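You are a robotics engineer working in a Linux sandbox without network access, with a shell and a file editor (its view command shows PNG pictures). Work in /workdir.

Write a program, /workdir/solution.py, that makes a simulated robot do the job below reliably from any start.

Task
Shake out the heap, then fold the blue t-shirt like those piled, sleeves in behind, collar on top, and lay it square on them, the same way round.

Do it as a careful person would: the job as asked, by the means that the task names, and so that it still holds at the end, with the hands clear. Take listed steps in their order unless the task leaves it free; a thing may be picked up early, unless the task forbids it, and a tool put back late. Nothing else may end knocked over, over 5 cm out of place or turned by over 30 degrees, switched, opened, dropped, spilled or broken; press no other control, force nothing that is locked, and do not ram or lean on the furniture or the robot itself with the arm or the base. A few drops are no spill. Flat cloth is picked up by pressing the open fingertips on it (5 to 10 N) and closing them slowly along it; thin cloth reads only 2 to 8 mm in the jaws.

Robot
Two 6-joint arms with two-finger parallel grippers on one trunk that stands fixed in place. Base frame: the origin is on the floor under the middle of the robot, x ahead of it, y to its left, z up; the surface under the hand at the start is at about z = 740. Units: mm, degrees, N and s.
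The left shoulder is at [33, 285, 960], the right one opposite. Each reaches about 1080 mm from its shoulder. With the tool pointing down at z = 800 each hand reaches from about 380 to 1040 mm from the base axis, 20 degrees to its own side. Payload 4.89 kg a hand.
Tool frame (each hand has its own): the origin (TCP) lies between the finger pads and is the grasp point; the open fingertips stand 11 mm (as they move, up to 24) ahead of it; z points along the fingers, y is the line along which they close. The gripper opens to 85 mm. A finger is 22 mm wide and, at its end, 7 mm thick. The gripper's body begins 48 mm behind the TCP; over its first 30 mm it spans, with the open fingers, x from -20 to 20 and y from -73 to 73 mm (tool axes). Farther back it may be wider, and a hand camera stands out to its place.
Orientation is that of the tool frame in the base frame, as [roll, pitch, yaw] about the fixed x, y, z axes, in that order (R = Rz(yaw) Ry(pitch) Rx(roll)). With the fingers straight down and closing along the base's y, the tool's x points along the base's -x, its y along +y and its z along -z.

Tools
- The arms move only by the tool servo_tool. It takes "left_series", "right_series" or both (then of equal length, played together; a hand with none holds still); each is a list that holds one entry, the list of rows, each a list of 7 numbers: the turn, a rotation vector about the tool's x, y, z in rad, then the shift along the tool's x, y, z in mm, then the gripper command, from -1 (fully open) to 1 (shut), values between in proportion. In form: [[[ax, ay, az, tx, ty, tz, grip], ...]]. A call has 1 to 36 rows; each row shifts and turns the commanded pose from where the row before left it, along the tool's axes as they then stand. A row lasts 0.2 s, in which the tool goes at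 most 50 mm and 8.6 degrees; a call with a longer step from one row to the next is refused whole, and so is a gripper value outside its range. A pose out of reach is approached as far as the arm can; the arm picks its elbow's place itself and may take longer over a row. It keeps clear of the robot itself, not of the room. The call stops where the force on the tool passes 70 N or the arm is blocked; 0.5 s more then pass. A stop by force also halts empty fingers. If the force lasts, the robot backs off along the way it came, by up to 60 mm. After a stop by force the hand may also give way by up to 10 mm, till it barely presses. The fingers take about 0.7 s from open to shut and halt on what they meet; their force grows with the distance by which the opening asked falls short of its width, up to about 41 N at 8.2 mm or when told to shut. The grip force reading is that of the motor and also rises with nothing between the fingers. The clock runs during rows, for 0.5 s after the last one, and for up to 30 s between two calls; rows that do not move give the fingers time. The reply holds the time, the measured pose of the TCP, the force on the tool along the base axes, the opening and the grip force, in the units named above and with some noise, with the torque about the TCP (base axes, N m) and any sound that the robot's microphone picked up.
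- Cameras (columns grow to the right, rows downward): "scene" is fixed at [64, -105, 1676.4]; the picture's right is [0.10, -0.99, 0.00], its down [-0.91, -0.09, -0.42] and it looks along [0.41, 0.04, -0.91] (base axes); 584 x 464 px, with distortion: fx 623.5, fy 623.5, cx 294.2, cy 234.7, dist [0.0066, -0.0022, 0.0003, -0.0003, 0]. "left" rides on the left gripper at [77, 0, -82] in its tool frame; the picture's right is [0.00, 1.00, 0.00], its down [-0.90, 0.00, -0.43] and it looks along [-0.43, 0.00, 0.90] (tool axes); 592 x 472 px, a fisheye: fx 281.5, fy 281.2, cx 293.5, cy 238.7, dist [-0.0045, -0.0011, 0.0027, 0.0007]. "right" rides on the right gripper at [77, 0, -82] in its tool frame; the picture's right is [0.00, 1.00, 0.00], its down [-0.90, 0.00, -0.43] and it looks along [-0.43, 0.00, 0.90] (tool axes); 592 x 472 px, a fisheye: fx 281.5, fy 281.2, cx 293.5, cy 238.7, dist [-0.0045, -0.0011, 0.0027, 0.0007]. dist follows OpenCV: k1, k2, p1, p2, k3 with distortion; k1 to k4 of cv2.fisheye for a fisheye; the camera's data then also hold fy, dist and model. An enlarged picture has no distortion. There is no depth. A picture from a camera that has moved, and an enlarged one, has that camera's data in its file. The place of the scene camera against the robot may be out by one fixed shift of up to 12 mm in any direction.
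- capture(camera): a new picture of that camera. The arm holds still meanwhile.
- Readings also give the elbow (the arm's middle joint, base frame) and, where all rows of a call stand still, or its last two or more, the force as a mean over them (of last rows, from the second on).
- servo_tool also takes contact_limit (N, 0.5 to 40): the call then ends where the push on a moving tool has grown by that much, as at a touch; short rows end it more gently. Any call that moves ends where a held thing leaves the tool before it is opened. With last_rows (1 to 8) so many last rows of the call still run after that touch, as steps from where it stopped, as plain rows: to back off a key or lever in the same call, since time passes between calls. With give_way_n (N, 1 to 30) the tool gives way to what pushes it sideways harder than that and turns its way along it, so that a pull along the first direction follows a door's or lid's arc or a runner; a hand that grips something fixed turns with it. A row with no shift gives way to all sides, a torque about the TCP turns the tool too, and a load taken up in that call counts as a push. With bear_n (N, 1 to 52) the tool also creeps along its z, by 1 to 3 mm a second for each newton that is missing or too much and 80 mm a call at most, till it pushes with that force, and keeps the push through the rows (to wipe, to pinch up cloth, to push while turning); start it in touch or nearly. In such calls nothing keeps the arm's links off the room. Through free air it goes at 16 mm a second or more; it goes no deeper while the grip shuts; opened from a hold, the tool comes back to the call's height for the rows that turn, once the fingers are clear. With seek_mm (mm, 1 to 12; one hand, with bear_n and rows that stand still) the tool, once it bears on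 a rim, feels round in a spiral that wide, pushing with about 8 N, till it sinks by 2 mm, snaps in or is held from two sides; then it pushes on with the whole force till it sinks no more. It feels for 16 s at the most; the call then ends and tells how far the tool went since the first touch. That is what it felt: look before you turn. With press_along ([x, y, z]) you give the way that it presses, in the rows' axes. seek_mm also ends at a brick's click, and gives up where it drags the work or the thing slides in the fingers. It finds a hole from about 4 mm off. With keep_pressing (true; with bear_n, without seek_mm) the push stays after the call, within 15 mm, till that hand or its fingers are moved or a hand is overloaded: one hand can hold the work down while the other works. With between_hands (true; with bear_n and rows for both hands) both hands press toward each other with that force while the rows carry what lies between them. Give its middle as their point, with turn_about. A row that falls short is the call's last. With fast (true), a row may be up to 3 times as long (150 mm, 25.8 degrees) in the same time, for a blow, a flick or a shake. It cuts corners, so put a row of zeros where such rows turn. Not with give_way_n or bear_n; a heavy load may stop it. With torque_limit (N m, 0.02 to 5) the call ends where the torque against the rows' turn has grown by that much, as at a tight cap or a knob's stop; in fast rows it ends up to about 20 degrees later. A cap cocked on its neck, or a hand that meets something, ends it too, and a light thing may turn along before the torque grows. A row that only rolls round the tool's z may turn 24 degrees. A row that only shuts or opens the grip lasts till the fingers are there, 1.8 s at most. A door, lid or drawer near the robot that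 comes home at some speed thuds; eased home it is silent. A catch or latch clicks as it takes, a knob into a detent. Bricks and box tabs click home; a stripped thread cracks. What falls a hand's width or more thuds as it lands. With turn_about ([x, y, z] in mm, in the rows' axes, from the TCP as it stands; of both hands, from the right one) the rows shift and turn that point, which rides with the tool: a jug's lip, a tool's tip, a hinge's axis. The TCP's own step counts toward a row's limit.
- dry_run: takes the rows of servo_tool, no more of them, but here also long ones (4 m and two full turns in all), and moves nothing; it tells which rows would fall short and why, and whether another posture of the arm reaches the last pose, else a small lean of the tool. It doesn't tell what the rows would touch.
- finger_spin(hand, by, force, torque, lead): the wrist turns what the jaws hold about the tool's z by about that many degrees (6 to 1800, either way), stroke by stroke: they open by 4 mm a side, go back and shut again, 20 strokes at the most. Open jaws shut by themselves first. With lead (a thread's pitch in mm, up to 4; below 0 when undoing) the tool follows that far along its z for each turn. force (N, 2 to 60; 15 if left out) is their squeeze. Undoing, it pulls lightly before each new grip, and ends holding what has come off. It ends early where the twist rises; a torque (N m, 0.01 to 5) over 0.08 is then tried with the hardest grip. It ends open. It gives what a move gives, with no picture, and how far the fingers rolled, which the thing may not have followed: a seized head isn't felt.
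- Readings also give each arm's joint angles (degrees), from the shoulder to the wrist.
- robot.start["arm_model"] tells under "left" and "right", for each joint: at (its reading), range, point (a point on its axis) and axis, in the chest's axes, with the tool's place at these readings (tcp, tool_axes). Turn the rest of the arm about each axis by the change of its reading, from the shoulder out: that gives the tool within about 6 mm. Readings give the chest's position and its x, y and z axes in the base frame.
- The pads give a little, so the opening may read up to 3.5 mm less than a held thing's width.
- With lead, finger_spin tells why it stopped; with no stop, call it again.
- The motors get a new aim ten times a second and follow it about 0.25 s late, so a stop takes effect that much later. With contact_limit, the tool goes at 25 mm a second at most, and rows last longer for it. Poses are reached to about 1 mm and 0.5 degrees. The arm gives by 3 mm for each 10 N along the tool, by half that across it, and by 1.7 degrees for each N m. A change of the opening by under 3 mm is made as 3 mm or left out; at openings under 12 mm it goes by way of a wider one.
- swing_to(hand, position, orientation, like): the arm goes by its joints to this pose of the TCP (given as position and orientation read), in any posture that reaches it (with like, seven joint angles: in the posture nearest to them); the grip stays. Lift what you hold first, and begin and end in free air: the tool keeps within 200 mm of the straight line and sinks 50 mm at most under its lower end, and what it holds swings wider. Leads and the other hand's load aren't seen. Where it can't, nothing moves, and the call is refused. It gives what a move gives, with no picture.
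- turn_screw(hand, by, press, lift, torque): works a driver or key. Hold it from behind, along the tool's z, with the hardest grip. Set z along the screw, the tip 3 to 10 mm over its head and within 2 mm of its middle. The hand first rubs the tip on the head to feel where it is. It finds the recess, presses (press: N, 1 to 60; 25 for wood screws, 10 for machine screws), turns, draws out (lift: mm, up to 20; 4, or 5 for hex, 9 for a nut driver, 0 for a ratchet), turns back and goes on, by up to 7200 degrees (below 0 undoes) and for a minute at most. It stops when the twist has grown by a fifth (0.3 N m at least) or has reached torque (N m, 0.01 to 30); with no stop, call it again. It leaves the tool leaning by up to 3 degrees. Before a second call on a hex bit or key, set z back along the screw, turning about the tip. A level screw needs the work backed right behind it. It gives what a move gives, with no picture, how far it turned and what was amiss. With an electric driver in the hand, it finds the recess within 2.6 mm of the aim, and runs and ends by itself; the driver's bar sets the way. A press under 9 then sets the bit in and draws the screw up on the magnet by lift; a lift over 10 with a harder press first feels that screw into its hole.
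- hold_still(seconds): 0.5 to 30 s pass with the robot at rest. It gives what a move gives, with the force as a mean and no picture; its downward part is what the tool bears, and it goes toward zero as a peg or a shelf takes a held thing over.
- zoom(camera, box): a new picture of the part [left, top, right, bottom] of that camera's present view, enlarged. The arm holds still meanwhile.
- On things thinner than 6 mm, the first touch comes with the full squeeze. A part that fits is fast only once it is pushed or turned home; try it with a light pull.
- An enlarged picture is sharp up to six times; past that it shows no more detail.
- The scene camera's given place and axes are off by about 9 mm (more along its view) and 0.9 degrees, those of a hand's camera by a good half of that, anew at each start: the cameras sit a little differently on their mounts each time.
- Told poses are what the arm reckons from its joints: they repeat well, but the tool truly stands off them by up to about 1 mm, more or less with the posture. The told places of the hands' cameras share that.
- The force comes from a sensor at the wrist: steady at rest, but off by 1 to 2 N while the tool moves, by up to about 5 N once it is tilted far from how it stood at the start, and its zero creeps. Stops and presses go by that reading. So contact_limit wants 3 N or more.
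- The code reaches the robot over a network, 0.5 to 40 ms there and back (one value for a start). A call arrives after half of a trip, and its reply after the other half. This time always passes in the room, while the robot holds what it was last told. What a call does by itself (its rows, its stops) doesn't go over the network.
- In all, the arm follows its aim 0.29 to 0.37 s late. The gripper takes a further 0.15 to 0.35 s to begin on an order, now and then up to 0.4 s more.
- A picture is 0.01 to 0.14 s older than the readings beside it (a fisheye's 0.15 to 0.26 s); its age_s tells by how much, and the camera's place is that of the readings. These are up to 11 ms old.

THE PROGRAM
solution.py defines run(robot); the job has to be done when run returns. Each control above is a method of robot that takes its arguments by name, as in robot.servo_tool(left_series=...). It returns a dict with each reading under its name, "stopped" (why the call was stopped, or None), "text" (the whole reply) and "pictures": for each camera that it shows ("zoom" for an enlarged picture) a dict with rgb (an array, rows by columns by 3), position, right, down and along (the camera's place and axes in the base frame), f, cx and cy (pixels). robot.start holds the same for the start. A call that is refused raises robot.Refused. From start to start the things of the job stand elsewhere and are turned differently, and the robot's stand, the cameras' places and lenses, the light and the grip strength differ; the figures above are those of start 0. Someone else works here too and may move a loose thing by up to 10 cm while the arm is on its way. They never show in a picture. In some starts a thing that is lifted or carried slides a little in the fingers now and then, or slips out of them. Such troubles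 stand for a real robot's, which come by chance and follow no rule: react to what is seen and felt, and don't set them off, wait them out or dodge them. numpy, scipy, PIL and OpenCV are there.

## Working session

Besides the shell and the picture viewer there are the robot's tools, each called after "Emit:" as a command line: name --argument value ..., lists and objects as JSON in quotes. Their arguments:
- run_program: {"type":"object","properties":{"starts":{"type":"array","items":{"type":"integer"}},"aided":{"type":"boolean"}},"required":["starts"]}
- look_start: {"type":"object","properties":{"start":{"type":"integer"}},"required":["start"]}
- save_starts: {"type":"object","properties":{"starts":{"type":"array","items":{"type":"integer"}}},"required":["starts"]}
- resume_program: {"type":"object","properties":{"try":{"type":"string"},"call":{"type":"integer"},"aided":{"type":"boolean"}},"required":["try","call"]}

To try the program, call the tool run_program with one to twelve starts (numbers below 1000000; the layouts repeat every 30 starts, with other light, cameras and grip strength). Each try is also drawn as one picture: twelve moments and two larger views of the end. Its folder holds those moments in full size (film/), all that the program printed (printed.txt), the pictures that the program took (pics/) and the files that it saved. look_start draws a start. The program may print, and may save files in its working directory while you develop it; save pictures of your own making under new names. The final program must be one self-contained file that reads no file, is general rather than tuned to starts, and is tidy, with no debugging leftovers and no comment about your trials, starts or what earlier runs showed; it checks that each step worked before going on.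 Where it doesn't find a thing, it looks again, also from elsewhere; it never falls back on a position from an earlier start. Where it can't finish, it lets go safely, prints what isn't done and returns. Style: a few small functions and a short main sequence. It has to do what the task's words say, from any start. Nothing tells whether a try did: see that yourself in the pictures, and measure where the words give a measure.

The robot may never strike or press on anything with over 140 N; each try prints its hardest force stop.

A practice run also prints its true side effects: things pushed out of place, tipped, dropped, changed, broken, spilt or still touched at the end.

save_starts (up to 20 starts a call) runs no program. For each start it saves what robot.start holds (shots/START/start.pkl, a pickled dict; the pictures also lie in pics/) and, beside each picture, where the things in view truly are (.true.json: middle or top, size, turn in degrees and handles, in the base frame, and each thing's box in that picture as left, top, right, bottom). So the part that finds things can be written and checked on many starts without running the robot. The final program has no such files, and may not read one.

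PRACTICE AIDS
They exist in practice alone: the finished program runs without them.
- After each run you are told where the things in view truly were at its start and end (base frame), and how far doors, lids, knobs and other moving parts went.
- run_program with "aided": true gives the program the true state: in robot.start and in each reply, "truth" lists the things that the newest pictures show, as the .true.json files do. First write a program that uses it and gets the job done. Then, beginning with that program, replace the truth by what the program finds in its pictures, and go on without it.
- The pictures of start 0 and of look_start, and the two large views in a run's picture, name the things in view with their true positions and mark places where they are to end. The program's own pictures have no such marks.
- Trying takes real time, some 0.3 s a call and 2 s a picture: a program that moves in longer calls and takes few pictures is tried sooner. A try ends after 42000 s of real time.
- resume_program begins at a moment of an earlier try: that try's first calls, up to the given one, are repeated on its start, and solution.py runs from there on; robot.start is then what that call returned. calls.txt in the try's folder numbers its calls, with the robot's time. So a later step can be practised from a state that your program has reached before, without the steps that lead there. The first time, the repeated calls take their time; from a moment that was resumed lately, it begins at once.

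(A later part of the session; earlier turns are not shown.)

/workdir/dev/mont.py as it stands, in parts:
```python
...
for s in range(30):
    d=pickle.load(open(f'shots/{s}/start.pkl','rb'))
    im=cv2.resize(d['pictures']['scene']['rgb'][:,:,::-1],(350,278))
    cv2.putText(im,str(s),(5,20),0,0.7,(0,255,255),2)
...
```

View /workdir/out/m.png

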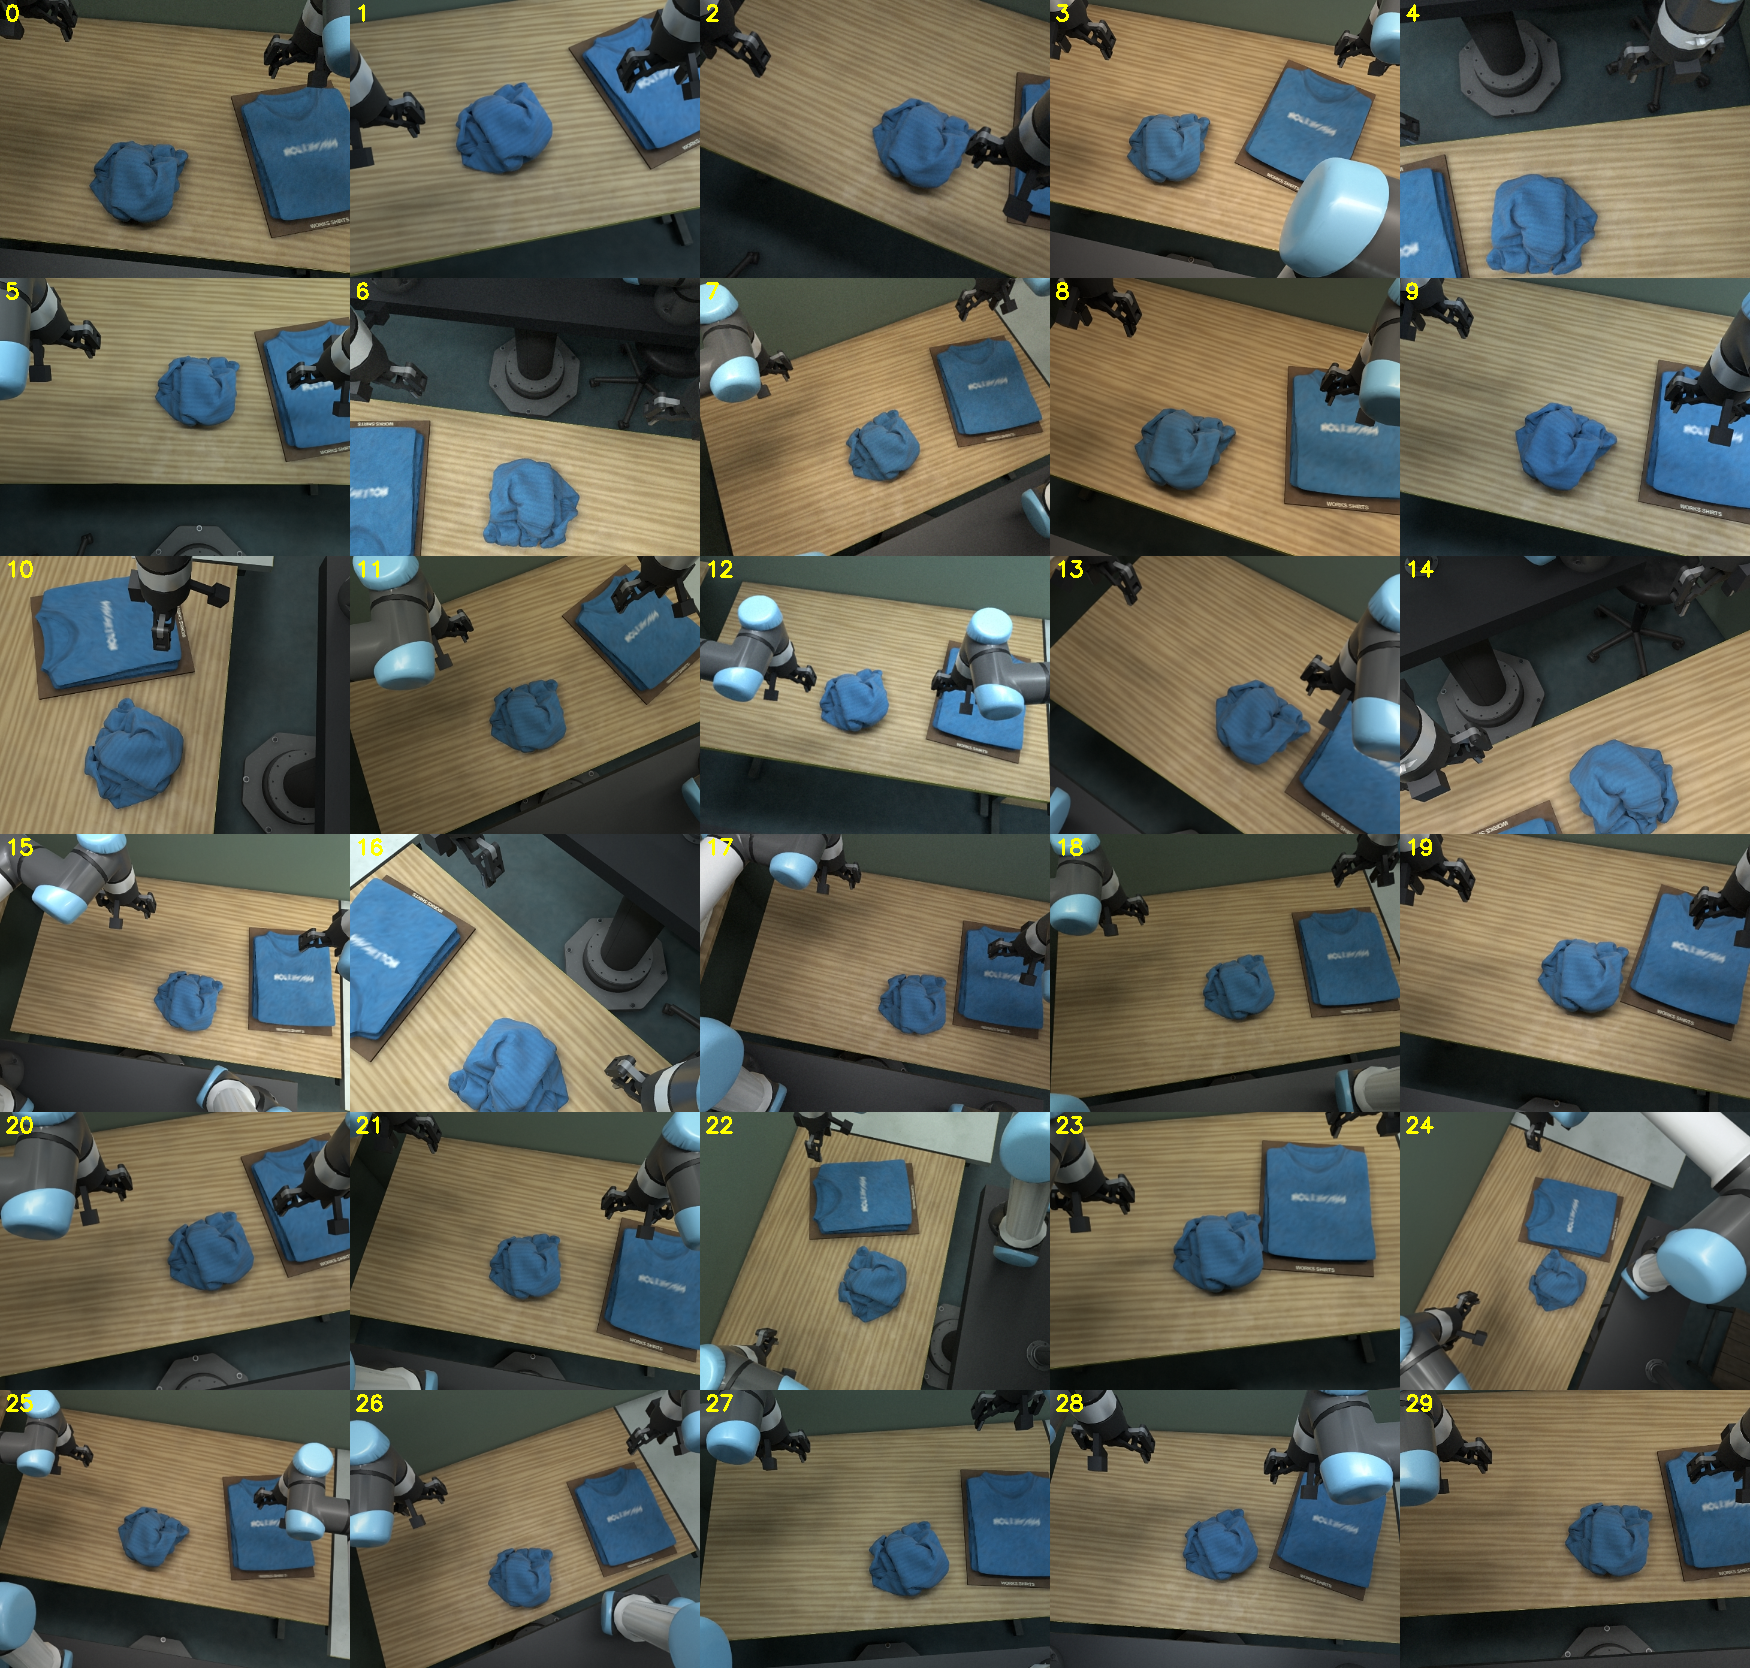

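```bash
cd /workdir; cat > dev/geo.py <<'E'
import numpy as np, cv2
def project(pic, P):
    d=np.asarray(P,float)-pic['position']
    x,y,z=d@pic['right'],d@pic['down'],d@pic['along']
    k=pic.get('dist'); fy=pic.get('fy',pic['f'])
    if pic.get('model')=='fisheye':
        r=np.hypot(x,y)+1e-9; t=np.arctan2(r,z); t2=t*t
        s=t*(1+t2*(k[0]+t2*(k[1]+t2*(k[2]+t2*k[3]))))/r
        a,b=x*s,y*s; ok=t<1.15
    else:
        ok=z>1; z=np.maximum(z,1); a,b=x/z,y/z
        if k is not None:
            r2=a*a+b*b; ok=ok&(r2<1.5); g=1+r2*(k[0]+r2*(k[1]+r2*k[4]))
            a,b=a*g+2*k[2]*a*b+k[3]*(r2+2*a*a), b*g+k[2]*(r2+2*b*b)+2*k[3]*a*b
    u,v=pic['cx']+pic['f']*a,pic['cy']+fy*b
    h,w=pic['rgb'].shape[:2]
    return u,v,ok&(u>=0)&(v>=0)&(u<=w-1)&(v<=h-1)
def ortho(pic,z=740,xr=(0,1300),yr=(-900,1100),res=2.):
    X,Y=np.meshgrid(np.arange(xr[1],xr[0],-res),np.arange(yr[1],yr[0],-res),indexing='ij')
    u,v,ok=project(pic,np.stack([X,Y,np.full(X.shape,z)],-1))
    im=cv2.remap(pic['rgb'],u.astype('f4'),v.astype('f4'),cv2.INTER_LINEAR); im[~ok]=0
    return im,ok
E
cat > dev/mont2.py <<'E'
import pickle,cv2,numpy as np,sys
sys.path.insert(0,'dev')
from geo import *
ims=[]
for s in range(30):
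    d=pickle.load(open(f'shots/{s}/start.pkl','rb'))
    o=None
    for c in ('right','left','scene'):
        p=d['pictures'][c]
        im,ok=ortho(p,res=5.)
        if c!='scene':
            X,Y=np.meshgrid(np.arange(1300,0,-5.),np.arange(1100,-900,-5.),indexing='ij')
            u,v,_=project(p,np.stack([X,Y,np.full(X.shape,740)],-1))
            if c=='left': ok&=(Y>-50)
        else: ok&=(o.sum(2)==0)
        if o is None:o=im
        else:o[ok]=im[ok]
    o=np.ascontiguousarray(o[:,:,::-1])
    for y in (420,-420):
        cv2.circle(o,(int((1100-y)/5),int((1300-60)/5)),int(915/5),(0,0,255),1)
    cv2.putText(o,str(s),(5,20),0,0.7,(0,255,255),2)
    ims.append(o)
cv2.imwrite('out/m.png',np.vstack([np.hstack(ims[i*5:i*5+5]) for i in range(6)]))
E
python3 dev/mont2.py
```

```text
(no output)
```

View /workdir/out/m.png

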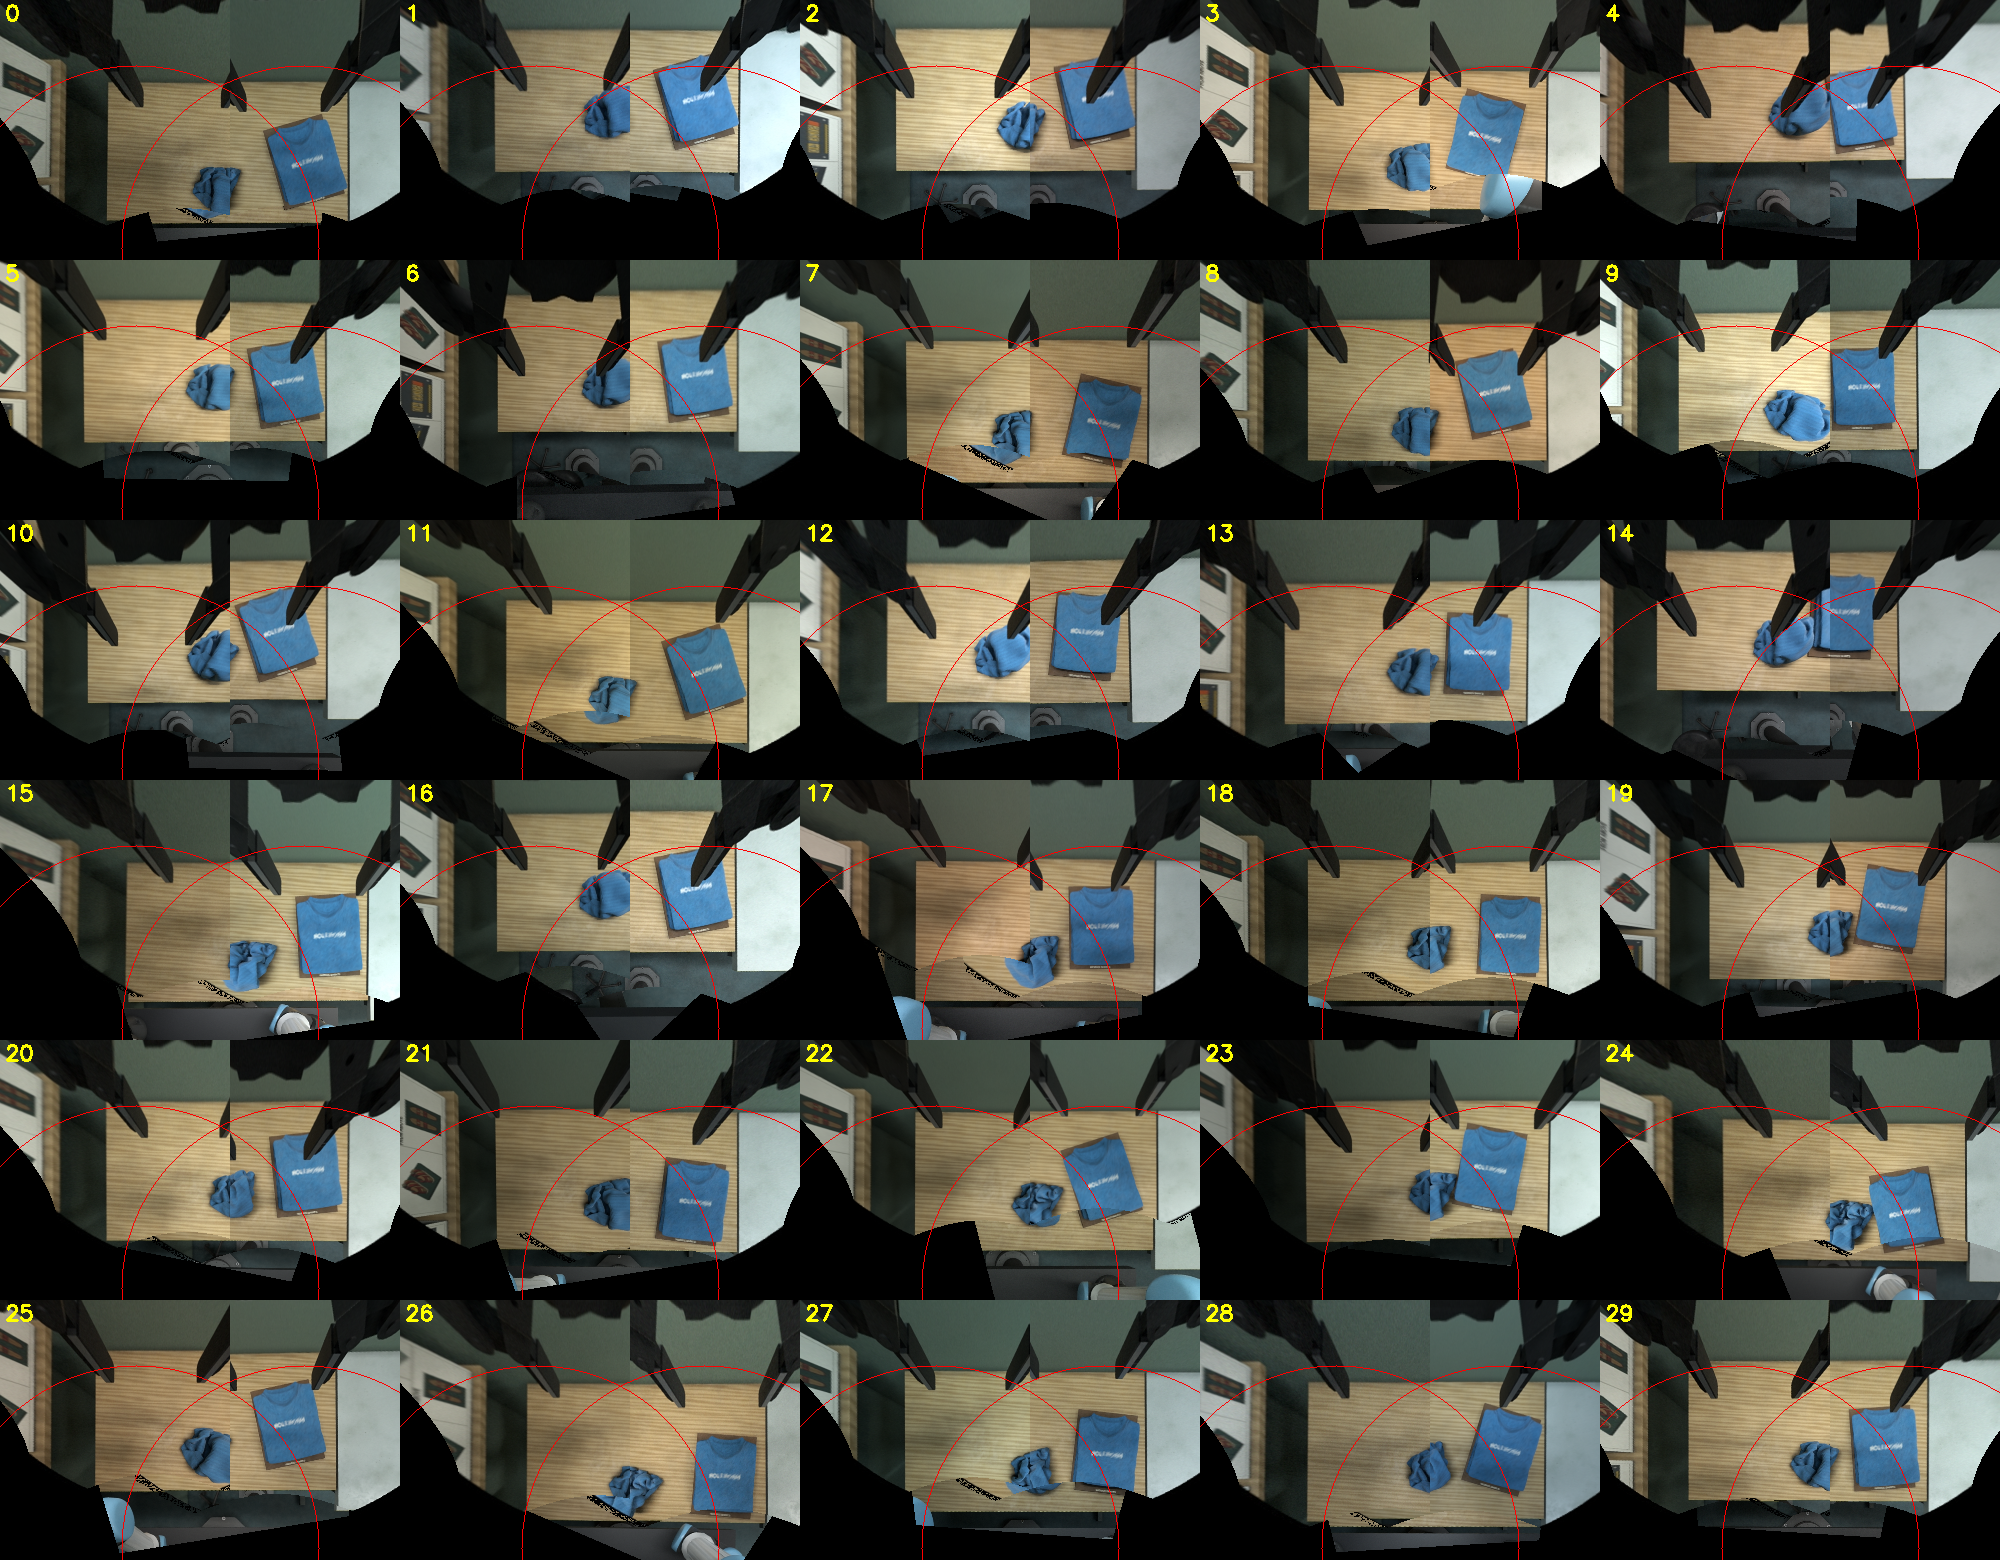

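```bash
cd /workdir; cat > dev/lib0.py <<'E'
import numpy as np, cv2, time, pickle, os
from scipy.spatial.transform import Rotation as Rot
TABLE=740.
def down(yaw=0., lean=0., heading=0.):
    """yaw 0: closing along y, camera on robot's side. lean: fingers tilt towards heading"""
    R=Rot.from_euler('z',yaw,degrees=True)*Rot.from_matrix(np.diag([-1.,1,-1]))
    h=np.radians(heading)
    return Rot.from_rotvec(np.radians(lean)*np.array([np.sin(h),-np.cos(h),0]))*R
class Rig:
    def __init__(s,robot):
        s.robot=robot; s.r=robot.start; s.n=0
        s.grip={h:(-1. if s.r[h+'_grip_width']>80 else 1. if s.r[h+'_grip_width']<15 else 1-2*s.r[h+'_grip_width']/85) for h in('left','right')}
    def pos(s,h): return np.array(s.r[h+'_position'],float)
    def rot(s,h): return Rot.from_euler('xyz',s.r[h+'_orientation'],degrees=True)
    def rows(s,h,poses):
        p,R=s.pos(h),s.rot(h); out=[]
        for q,Q,g in poses:
            out.append([*(R.inv()*Q).as_rotvec(),*R.inv().apply(q-p),g]); p,R=q,Q
        return [[float(v) for v in r] for r in out]
    def go(s,step=45.,turn=8.,hold=0,**kw):
        """left=[(pos,rot,grip),...]"""
        ways={h:kw.pop(h) for h in('left','right') if h in kw}
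        ways={h:(w if isinstance(w,list) else [w]) for h,w in ways.items()}
        cur={h:(s.pos(h),s.rot(h),s.grip[h]) for h in ways}; seq={h:[] for h in ways}
        for i in range(len(next(iter(ways.values())))):
            tg={}
            for h,w in ways.items():
                t=tuple(w[i])+(None,)*(3-len(w[i]))
                tg[h]=tuple(c if v is None else v for c,v in zip(cur[h],t)); tg[h]=(np.array(tg[h][0],float),)+tg[h][1:]
            n=max(1,*[int(np.ceil(max(np.linalg.norm(tg[h][0]-cur[h][0])/step,np.degrees((cur[h][1].inv()*tg[h][1]).magnitude())/turn))) for h in ways])
            for h in ways:
                (p,R,g),(q,Q,G)=cur[h],tg[h]; w=(R.inv()*Q).as_rotvec()
                seq[h]+=[(p+(q-p)*k/n,R*Rot.from_rotvec(w*k/n),g+(G-g)*k/n) for k in range(1,n+1)]
            cur=tg
        for h in ways: seq[h]+=[seq[h][-1]]*hold
        return s.play(seq,**kw)
    def play(s,seq,**kw):
        N=len(next(iter(seq.values())))
        for i in range(0,N,36):
            t=time.time()
            s.r=s.robot.servo_tool(**{h+'_series':[s.rows(h,q[i:i+36])] for h,q in seq.items()},**kw)
            s.n+=1
            for h in seq: s.grip[h]=seq[h][i:i+36][-1][2]
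            print(f'#{s.n} t={s.r["time"]} real {time.time()-t:.1f}',*[f'{h[0]} {s.pos(h)} F{s.r[h+"_force"]} w{s.r[h+"_grip_width"]} gf{s.r[h+"_grasp_force"]}' for h in seq],s.r['stopped'] or '',list(s.r.get('pictures',{})))
            if s.r['stopped']: break
        return s.r
    def cap(s,c):
        t=time.time(); s.r2=s.robot.capture(camera=c); s.n+=1
        print(f'#{s.n} cap {c} real {time.time()-t:.1f}')
        for t in s.r2.get('truth',[]) or []:
            if 'works' in t['name']: print('   ',t)
        return s.r2['pictures'][c]
    def zoom(s,c,box):
        s.n+=1
        return s.robot.zoom(camera=c,box=[int(b) for b in box])['pictures']['zoom']
E
cat > dev/e1.py <<'E'
def run(robot):
    print(os.getcwd(), os.listdir('.'), os.path.exists('/workdir/dev'))
    g=Rig(robot)
    print(robot.start['truth'])
    c=np.array([t for t in robot.start['truth'] if 'works' in t['name']][0]['centre'])
    g.go(left=([c[0],c[1],1000],down()),right=([520,-450,1200],down()))
    print(g.r['text'])
    g.cap('left')
    g.zoom('left',[150,0,450,240])
    g.zoom('right',[150,0,450,240])
    g.go(left=([c[0],c[1],840],))
    g.go(left=(None,None,1.),hold=4)
    g.go(left=([c[0],c[1]+100,1550],down(0,60,0)),hold=4)
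    print(g.r['text'])
    g.go(right=([c[0],-400,1200],down(90,80,90)))
    g.cap('right'); g.cap('scene'); g.cap('left')
E
cat dev/lib0.py dev/e1.py > solution.py
```

```text
(no output)
```

Emit:
run_program --starts '[3]' --aided true

```text
start 3: the program ran to its end; ended at 19 s after 11 calls; force stops 0; side effects: ts shirt is still touched; picture: runs/004_start3/film.png
truly, at the start (base frame, mm): blue works t-shirt middle [466.0, 52.0, 786.0], its own corners (two of the hem, then the upper outer ends) [[569.0, 27.0, 742.0], [535.0, 39.0, 741.0], [555.0, 107.0, 770.0], [556.0, 93.0, 744.0]], the middle of its top edge [404.0, 64.0, 819.0], 13% lying open; folded blue t-shirt middle [622.0, -337.0, 777.0], turned -103.0 degrees; folded blue t-shirt middle [637.0, -332.0, 757.0], turned -106.0 degrees; shirt board middle [618.0, -332.0, 744.0], turned -105.0 degrees
truly, at the end (base frame, mm): blue works t-shirt middle [491.0, 139.0, 1300.0], its own corners (two of the hem, then the upper outer ends) [[523.0, 72.0, 1140.0], [545.0, 129.0, 981.0], [436.0, 133.0, 1057.0], [576.0, 123.0, 1448.0]], the middle of its top edge [504.0, 170.0, 1400.0], 8% lying open
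3.0, -46.0, 808.0], [576.0, -33.0, 755.0], [530.0, 159.0, 745.0]], 'top_z': 881.0, 'own_corners': [[569.0, 27.0, 742.0], [535.0, 39.0, 741.0], [555.0, 107.0, 770.0], [556.0, 93.0, 744.0]], 'lies_open': 0.13, 'neck': [404.0, 64.0, 819.0]}
#5 t=3.5 real 16.9 l [466.6  51.2 840.8] F[0.1, -0.2, 0.7] w85.2 gf0.0  []
#6 t=10.0 real 228.9 l [466.4  52.3 840.9] F[-0.5, 0.2, 0.9] w7.2 gf19.1  []
#7 t=14.7 real 120.4 l [ 465.6  149.8 1549.7] F[-0.2, 0.9, 0.7] w7.2 gf17.7  []
time: 14.7
left_position: [465.6, 149.8, 1549.7]
left_orientation: [179.6, 59.8, 179.8]
left_force: [-0.2, 0.9, 0.7]
left_mean force: [-0.36, 0.9, 1.52]
left_torque: [0.0, 0.24, -0.14]
left_grip_width: 7.2
left_grasp_force: 17.7
left_joint angles: [30.5, -10.8, 0.0, 68.2, 113.3, 116.3, 16.5]
left_elbow: [-12.2, 454.0, 1377.0]
right_position: [519.6, -449.7, 1199.7]
right_orientation: [-180.0, 0.0, 180.0]
right_force: [0.2, 0.2, 0.2]
right_mean force: [0.17, 0.34, 0.15]
right_torque: [-0.03, 0.03, -0.01]
right_grip_width: 85.2
right_grasp_force: 0.2
right_joint angles: [-20.6, -6.4, 0.0, 87.7, 81.3, 90.0, -20.7]
right_elbow: [18.0, -397.2, 1382.0]
left joints allow a turn about the tool's z of: [190.0, -150.0]
chest position: [-0.0, -0.0, 960.0]
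chest axes: [[1.0, 0.0, 0.0], [0.0, 1.0, 0.0], [0.0, 0.0, 1.0]]
#8 t=18.4 real 99.3 r [ 466.6 -399.8 1200.2] F[1.1, 1.4, -2.1] w85.2 gf0.2  []
#9 cap right real 4.4
    {'name': 'blue works t-shirt', 'centre': [491.0, 139.0, 1300.0], 'corners': [[392.0, 99.0, 1066.0], [493.0, 30.0, 1127.0], [579.0, 182.0, 1039.0], [505.0, 237.0, 1108.0]], 'top_z': 1576.0, 'own_corners': [[523.0, 71.0, 1140.0], [545.0, 129.0, 981.0], [436.0, 133.0, 1057.0], [576.0, 124.0, 1447.0]], 'lies_open': 0.08, 'neck': [504.0, 170.0, 1400.0]}
#10 cap scene real 3.1
    {'name': 'blue works t-shirt', 'centre': [491.0, 139.0, 1300.0], 'corners': [[392.0, 98.0, 1066.0], [493.0, 30.0, 1127.0], [579.0, 182.0, 1039.0], [505.0, 237.0, 1108.0]], 'top_z': 1576.0, 'own_corners': [[523.0, 71.0, 1140.0], [546.0, 129.0, 981.0], [436.0, 133.0, 1057.0], [576.0, 124.0, 1447.0]], 'lies_open': 0.08, 'neck': [504.0, 170.0, 1400.0]}
#11 cap left real 3.8
    {'name': 'blue works t-shirt', 'centre': [491.0, 139.0, 1300.0], 'corners': [[392.0, 98.0, 1066.0], [493.0, 30.0, 1127.0], [579.0, 183.0, 1039.0], [505.0, 237.0, 1108.0]], 'top_z': 1576.0, 'own_corners': [[523.0, 71.0, 1140.0], [546.0, 129.0, 981.0], [436.0, 133.0, 1057.0], [576.0, 123.0, 1448.0]], 'lies_open': 0.08, 'neck': [504.0, 170.0, 1400.0]}
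```

```bash
cd /workdir; cat runs/004_start3/printed.txt | cut -c1-250; cat runs/004_start3/calls.txt | cut -c1-200; ls -la runs/004_start3 runs/004_start3/*/
```

```text
/workdir/runs/004_start3 ['.link', 'solution.py', 'printed.txt', 'pics'] True
[{'name': 'blue works t-shirt', 'centre': [466.0, 52.0, 786.0], 'corners': [[401.0, 161.0, 749.0], [393.0, -46.0, 808.0], [576.0, -33.0, 755.0], [530.0, 159.0, 745.0]], 'top_z': 881.0, 'own_corners': [[569.0, 27.0, 742.0], [535.0, 39.0, 741.0], [555.
#1 t=1.9 real 4.0 l [465.5  51.7 999.5] F[0.1, 0.6, 0.4] w85.2 gf0.1 r [ 519.5 -449.8 1199.7] F[0.1, 0.1, -0.2] w85.2 gf0.1  []
time: 1.9
left_position: [465.5, 51.7, 999.5]
left_orientation: [179.9, 0.0, -180.0]
left_force: [0.1, 0.6, 0.4]
left_torque: [-0.07, 0.04, 0.01]
left_grip_width: 85.2
left_grasp_force: 0.1
left_joint angles: [28.1, 8.8, 0.0, 101.9, 110.6, 90.1, 28.1]
left_elbow: [114.0, 383.1, 1380.0]
right_position: [519.5, -449.8, 1199.7]
right_orientation: [179.9, 0.2, -180.0]
right_force: [0.1, 0.1, -0.2]
right_torque: [-0.02, 0.02, 0.0]
right_grip_width: 85.2
right_grasp_force: 0.1
right_joint angles: [-20.7, -6.5, 0.0, 87.8, 81.5, 89.9, -20.7]
right_elbow: [18.0, -397.2, 1382.0]
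left joints allow a turn about the tool's z of: [200.0, -140.0]
right joints allow a turn about the tool's z of: [190.0, -150.0]
chest position: [-0.0, -0.1, 960.0]
chest axes: [[1.0, -0.0001, -0.0001], [0.0001, 1.0, 0.0001], [0.0001, -0.0001, 1.0]]
#2 cap left real 1.8
    {'name': 'blue works t-shirt', 'centre': [466.0, 52.0, 786.0], 'corners': [[401.0, 161.0, 749.0], [393.0, -46.0, 808.0], [576.0, -33.0, 755.0], [530.0, 159.0, 745.0]], 'top_z': 881.0, 'own_corners': [[569.0, 27.0, 742.0], [535.0, 39.0, 741.0], [5
#5 t=3.5 real 16.9 l [466.6  51.2 840.8] F[0.1, -0.2, 0.7] w85.2 gf0.0  []
#6 t=10.0 real 228.9 l [466.4  52.3 840.9] F[-0.5, 0.2, 0.9] w7.2 gf19.1  []
#7 t=14.7 real 120.4 l [ 465.6  149.8 1549.7] F[-0.2, 0.9, 0.7] w7.2 gf17.7  []
time: 14.7
left_position: [465.6, 149.8, 1549.7]
left_orientation: [179.6, 59.8, 179.8]
left_force: [-0.2, 0.9, 0.7]
left_mean force: [-0.36, 0.9, 1.52]
left_torque: [0.0, 0.24, -0.14]
left_grip_width: 7.2
left_grasp_force: 17.7
left_joint angles: [30.5, -10.8, 0.0, 68.2, 113.3, 116.3, 16.5]
left_elbow: [-12.2, 454.0, 1377.0]
right_position: [519.6, -449.7, 1199.7]
right_orientation: [-180.0, 0.0, 180.0]
right_force: [0.2, 0.2, 0.2]
right_mean force: [0.17, 0.34, 0.15]
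right_torque: [-0.03, 0.03, -0.01]
right_grip_width: 85.2
right_grasp_force: 0.2
right_joint angles: [-20.6, -6.4, 0.0, 87.7, 81.3, 90.0, -20.7]
right_elbow: [18.0, -397.2, 1382.0]
left joints allow a turn about the tool's z of: [190.0, -150.0]
chest position: [-0.0, -0.0, 960.0]
chest axes: [[1.0, 0.0, 0.0], [0.0, 1.0, 0.0], [0.0, 0.0, 1.0]]
#8 t=18.4 real 99.3 r [ 466.6 -399.8 1200.2] F[1.1, 1.4, -2.1] w85.2 gf0.2  []
#9 cap right real 4.4
    {'name': 'blue works t-shirt', 'centre': [491.0, 139.0, 1300.0], 'corners': [[392.0, 99.0, 1066.0], [493.0, 30.0, 1127.0], [579.0, 182.0, 1039.0], [505.0, 237.0, 1108.0]], 'top_z': 1576.0, 'own_corners': [[523.0, 71.0, 1140.0], [545.0, 129.0, 981
#10 cap scene real 3.1
    {'name': 'blue works t-shirt', 'centre': [491.0, 139.0, 1300.0], 'corners': [[392.0, 98.0, 1066.0], [493.0, 30.0, 1127.0], [579.0, 182.0, 1039.0], [505.0, 237.0, 1108.0]], 'top_z': 1576.0, 'own_corners': [[523.0, 71.0, 1140.0], [546.0, 129.0, 981
#11 cap left real 3.8
    {'name': 'blue works t-shirt', 'centre': [491.0, 139.0, 1300.0], 'corners': [[392.0, 98.0, 1066.0], [493.0, 30.0, 1127.0], [579.0, 183.0, 1039.0], [505.0, 237.0, 1108.0]], 'top_z': 1576.0, 'own_corners': [[523.0, 71.0, 1140.0], [546.0, 129.0, 981
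1 1.9 s servo_tool
2 1.9 s capture
3 2.0 s zoom
4 2.0 s zoom
5 3.5 s servo_tool
6 10.0 s servo_tool
7 14.7 s servo_tool
8 18.4 s servo_tool
9 18.4 s capture
10 18.5 s capture
11 18.5 s capture
runs/004_start3:
total 968
drwxr-xr-x 4 agent agent   4096 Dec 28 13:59 .
drwxr-xr-x 4 agent agent   4096 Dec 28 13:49 ..
-rw-r--r-- 1 agent agent    193 Jan  1  1970 calls.txt
drwxr-xr-x 2 agent agent   4096 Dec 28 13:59 film
-rw-r--r-- 1 agent agent 955859 Jan  1  1970 film.png
drwxr-xr-x 2 agent agent   4096 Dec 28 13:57 pics
-rw-r--r-- 1 agent agent   4449 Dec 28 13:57 printed.txt
-rw-r--r-- 1 agent agent   3702 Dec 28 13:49 solution.py

runs/004_start3/film/:
total 2736
drwxr-xr-x 2 agent agent   4096 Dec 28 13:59 .
drwxr-xr-x 4 agent agent   4096 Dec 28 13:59 ..
-rw-r--r-- 1 agent agent 233108 Jan  1  1970 00_0s.png
-rw-r--r-- 1 agent agent 233108 Jan  1  1970 01_0s.png
-rw-r--r-- 1 agent agent 230555 Jan  1  1970 02_10s.png
-rw-r--r-- 1 agent agent 230555 Jan  1  1970 03_10s.png
-rw-r--r-- 1 agent agent 230555 Jan  1  1970 04_10s.png
-rw-r--r-- 1 agent agent 227183 Jan  1  1970 05_18s.png
-rw-r--r-- 1 agent agent 227183 Jan  1  1970 06_18s.png
-rw-r--r-- 1 agent agent 232339 Jan  1  1970 07_18s.png
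-rw-r--r-- 1 agent agent 232339 Jan  1  1970 08_18s.png
-rw-r--r-- 1 agent agent 232339 Jan  1  1970 09_18s.png
-rw-r--r-- 1 agent agent 232142 Jan  1  1970 10_19s.png
-rw-r--r-- 1 agent agent 232142 Jan  1  1970 11_19s.png

runs/004_start3/pics/:
total 3424
drwxr-xr-x 2 agent agent   4096 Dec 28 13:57 .
drwxr-xr-x 4 agent agent   4096 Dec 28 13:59 ..
-rw-r--r-- 1 agent agent    271 Jan  1  1970 000_left.json
-rw-r--r-- 1 agent agent 374511 Jan  1  1970 000_left.png
-rw-r--r-- 1 agent agent    269 Jan  1  1970 000_right.json
-rw-r--r-- 1 agent agent 361239 Jan  1  1970 000_right.png
-rw-r--r-- 1 agent agent    275 Jan  1  1970 000_scene.json
-rw-r--r-- 1 agent agent 365074 Jan  1  1970 000_scene.png
-rw-r--r-- 1 agent agent    268 Jan  1  1970 002_left.json
-rw-r--r-- 1 agent agent 369180 Jan  1  1970 002_left.png
-rw-r--r-- 1 agent agent    192 Jan  1  1970 003_zoom.json
-rw-r--r-- 1 agent agent 423745 Jan  1  1970 003_zoom.png
-rw-r--r-- 1 agent agent    191 Jan  1  1970 004_zoom.json
-rw-r--r-- 1 agent agent 434527 Jan  1  1970 004_zoom.png
-rw-r--r-- 1 agent agent    275 Jan  1  1970 011_right.json
-rw-r--r-- 1 agent agent 385873 Jan  1  1970 011_right.png
-rw-r--r-- 1 agent agent    275 Jan  1  1970 012_scene.json
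-rw-r--r-- 1 agent agent 357856 Jan  1  1970 012_scene.png
-rw-r--r-- 1 agent agent    271 Jan  1  1970 013_left.json
-rw-r--r-- 1 agent agent 363680 Jan  1  1970 013_left.png
```

View /workdir/runs/004_start3/film.png

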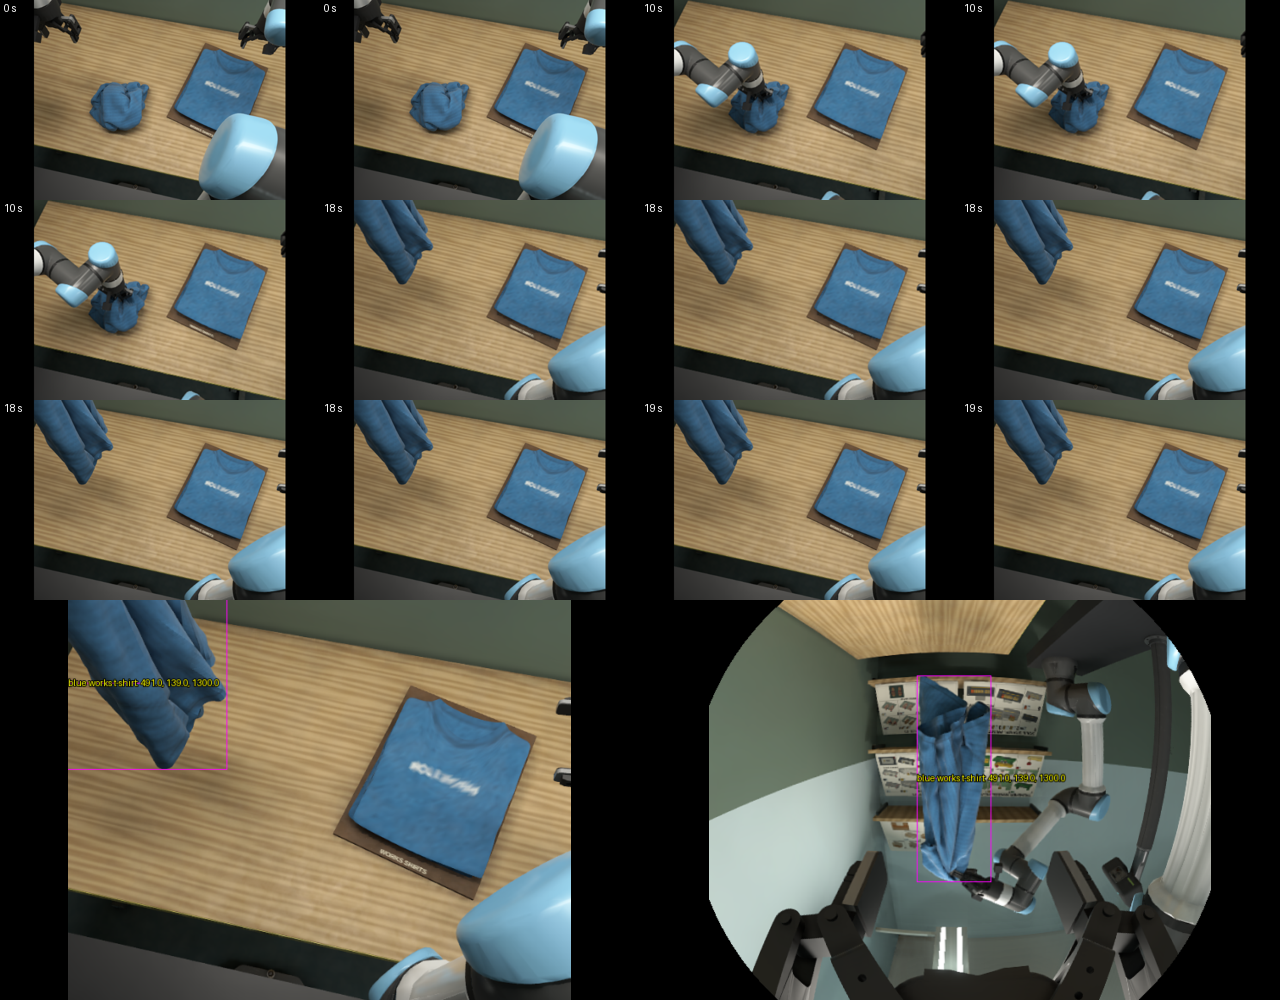

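```bash
cd /workdir/runs/004_start3/pics; cat 003_zoom.json; python3 -c "
import cv2,numpy as np
a=[cv2.imread(f) for f in ['003_zoom.png','004_zoom.png','011_right.png','013_left.png']]
print([x.shape for x in a])
a[2]=a[2][60:340,160:400][::-1,::-1]
a=[cv2.resize(x,None,fx=700/x.shape[0],fy=700/x.shape[0],interpolation=cv2.INTER_CUBIC) for x in a]
W=1750
pad=lambda x:np.pad(x,((0,0),(0,max(0,W-x.shape[1])),(0,0)))[:,:W]
cv2.imwrite('/workdir/out/m.png',np.vstack([pad(np.hstack(a[:2])),pad(np.hstack(a[2:]))]))"
```

```text
{"position": [387.9, 52.7, 1081.1], "right": [0.0008, 1.0, 0.0009], "down": [0.9027, -0.0011, 0.4305], "along": [0.4305, 0.0004, -0.9027], "f": 353.5, "cx": 278.6, "cy": 534.0, "age_s": 0.224}[(592, 592, 3), (592, 592, 3), (472, 592, 3), (472, 592, 3)]
```

View /workdir/out/m.png

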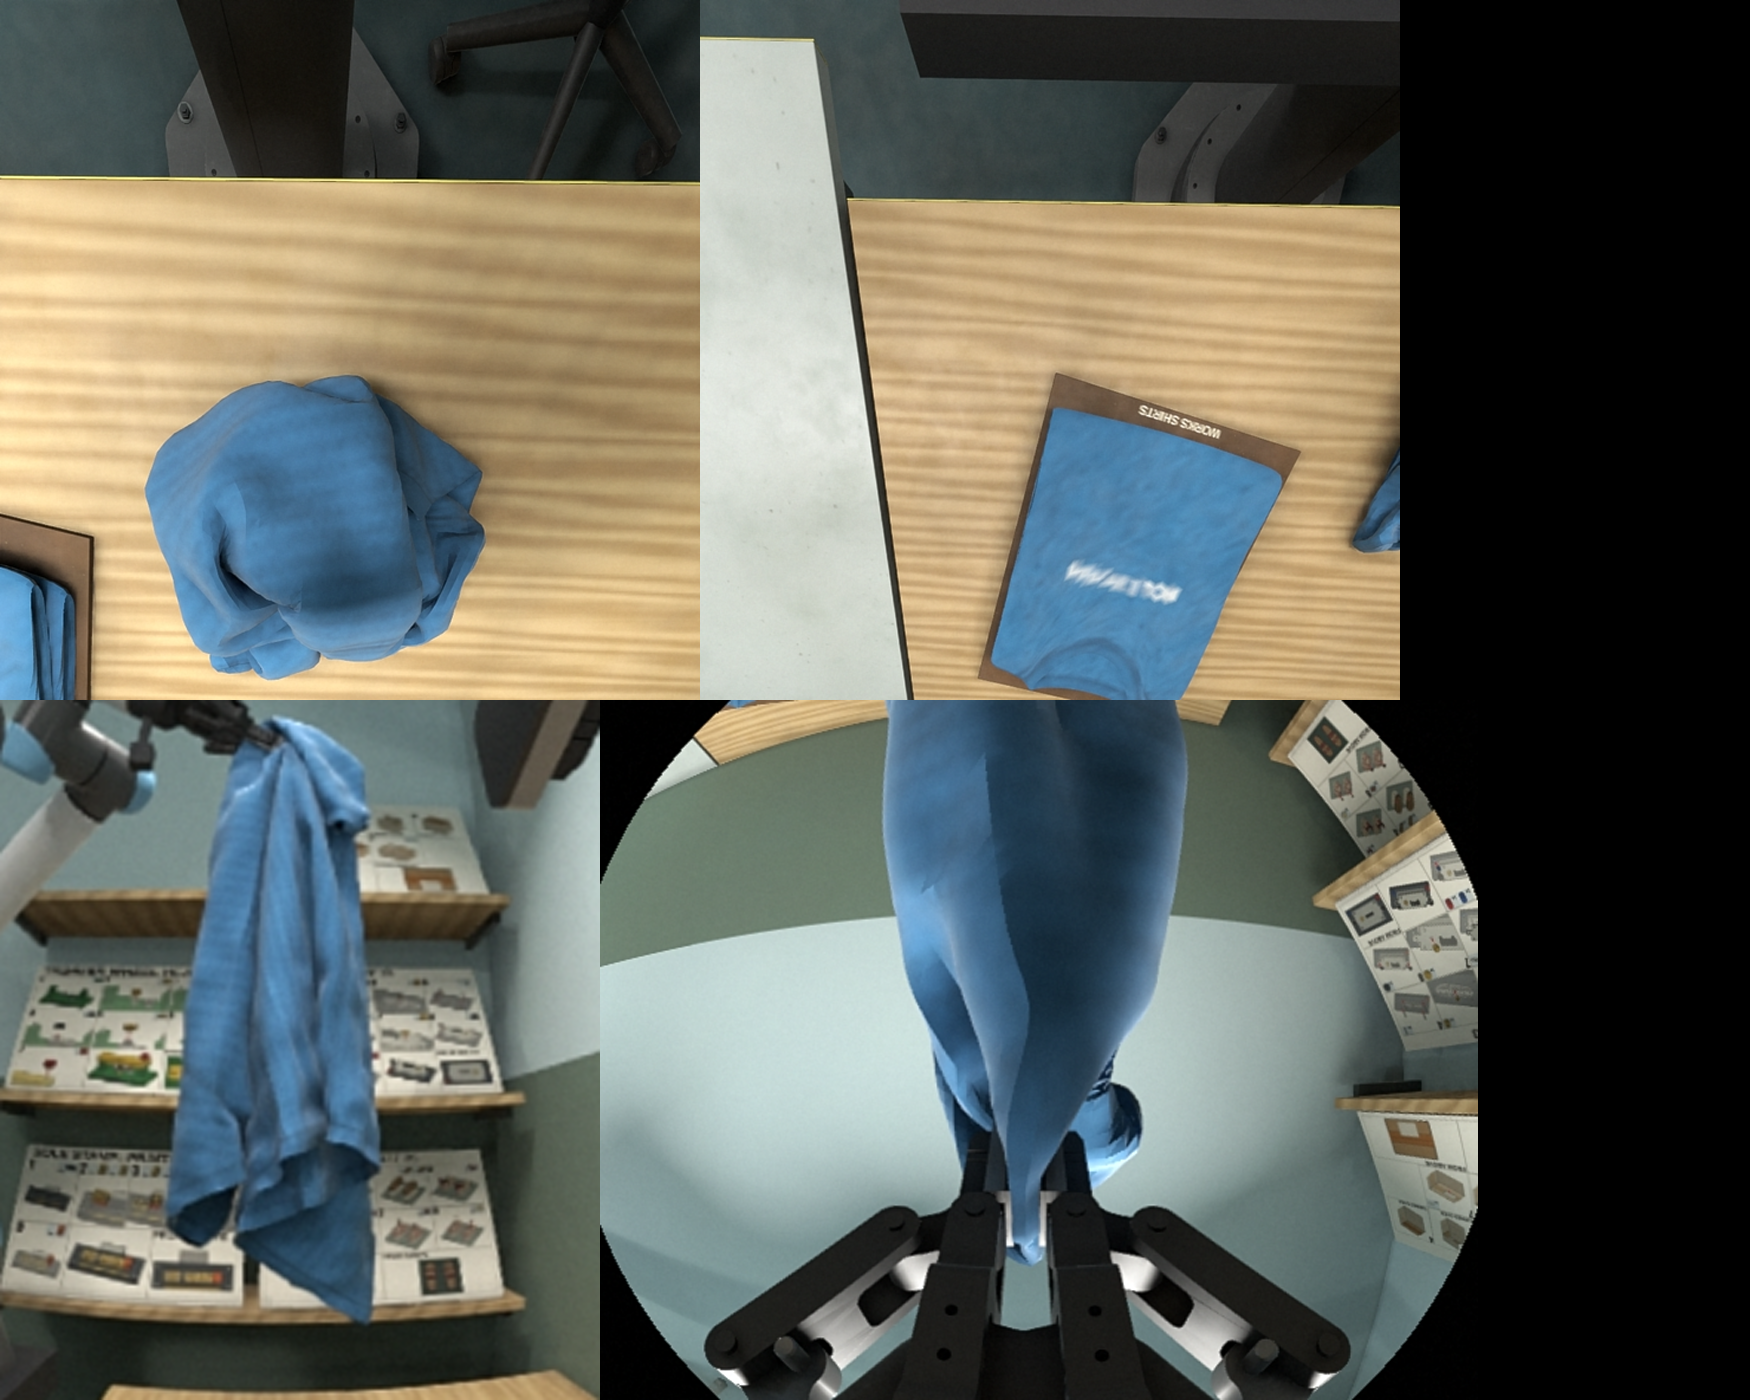

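```bash
cd /workdir; cat > dev/e1.py <<'E'
def run(robot):
    print('wall',time.strftime('%H:%M:%S'))
    g=Rig(robot)
    c=np.array([t for t in robot.start['truth'] if 'works' in t['name']][0]['centre'])
    g.go(left=([c[0],c[1],950],down()),right=([520,-450,1200],down()),fast=True,step=100)
    g.go(left=[([c[0],c[1],845],),([c[0],c[1],840],None,1.)])
    g.go(left=[([c[0],c[1],843],),([c[0],c[1],846],)])
    print('wall',time.strftime('%H:%M:%S'))
E
cat dev/lib0.py dev/e1.py > solution.py
```

```text
(no output)
```

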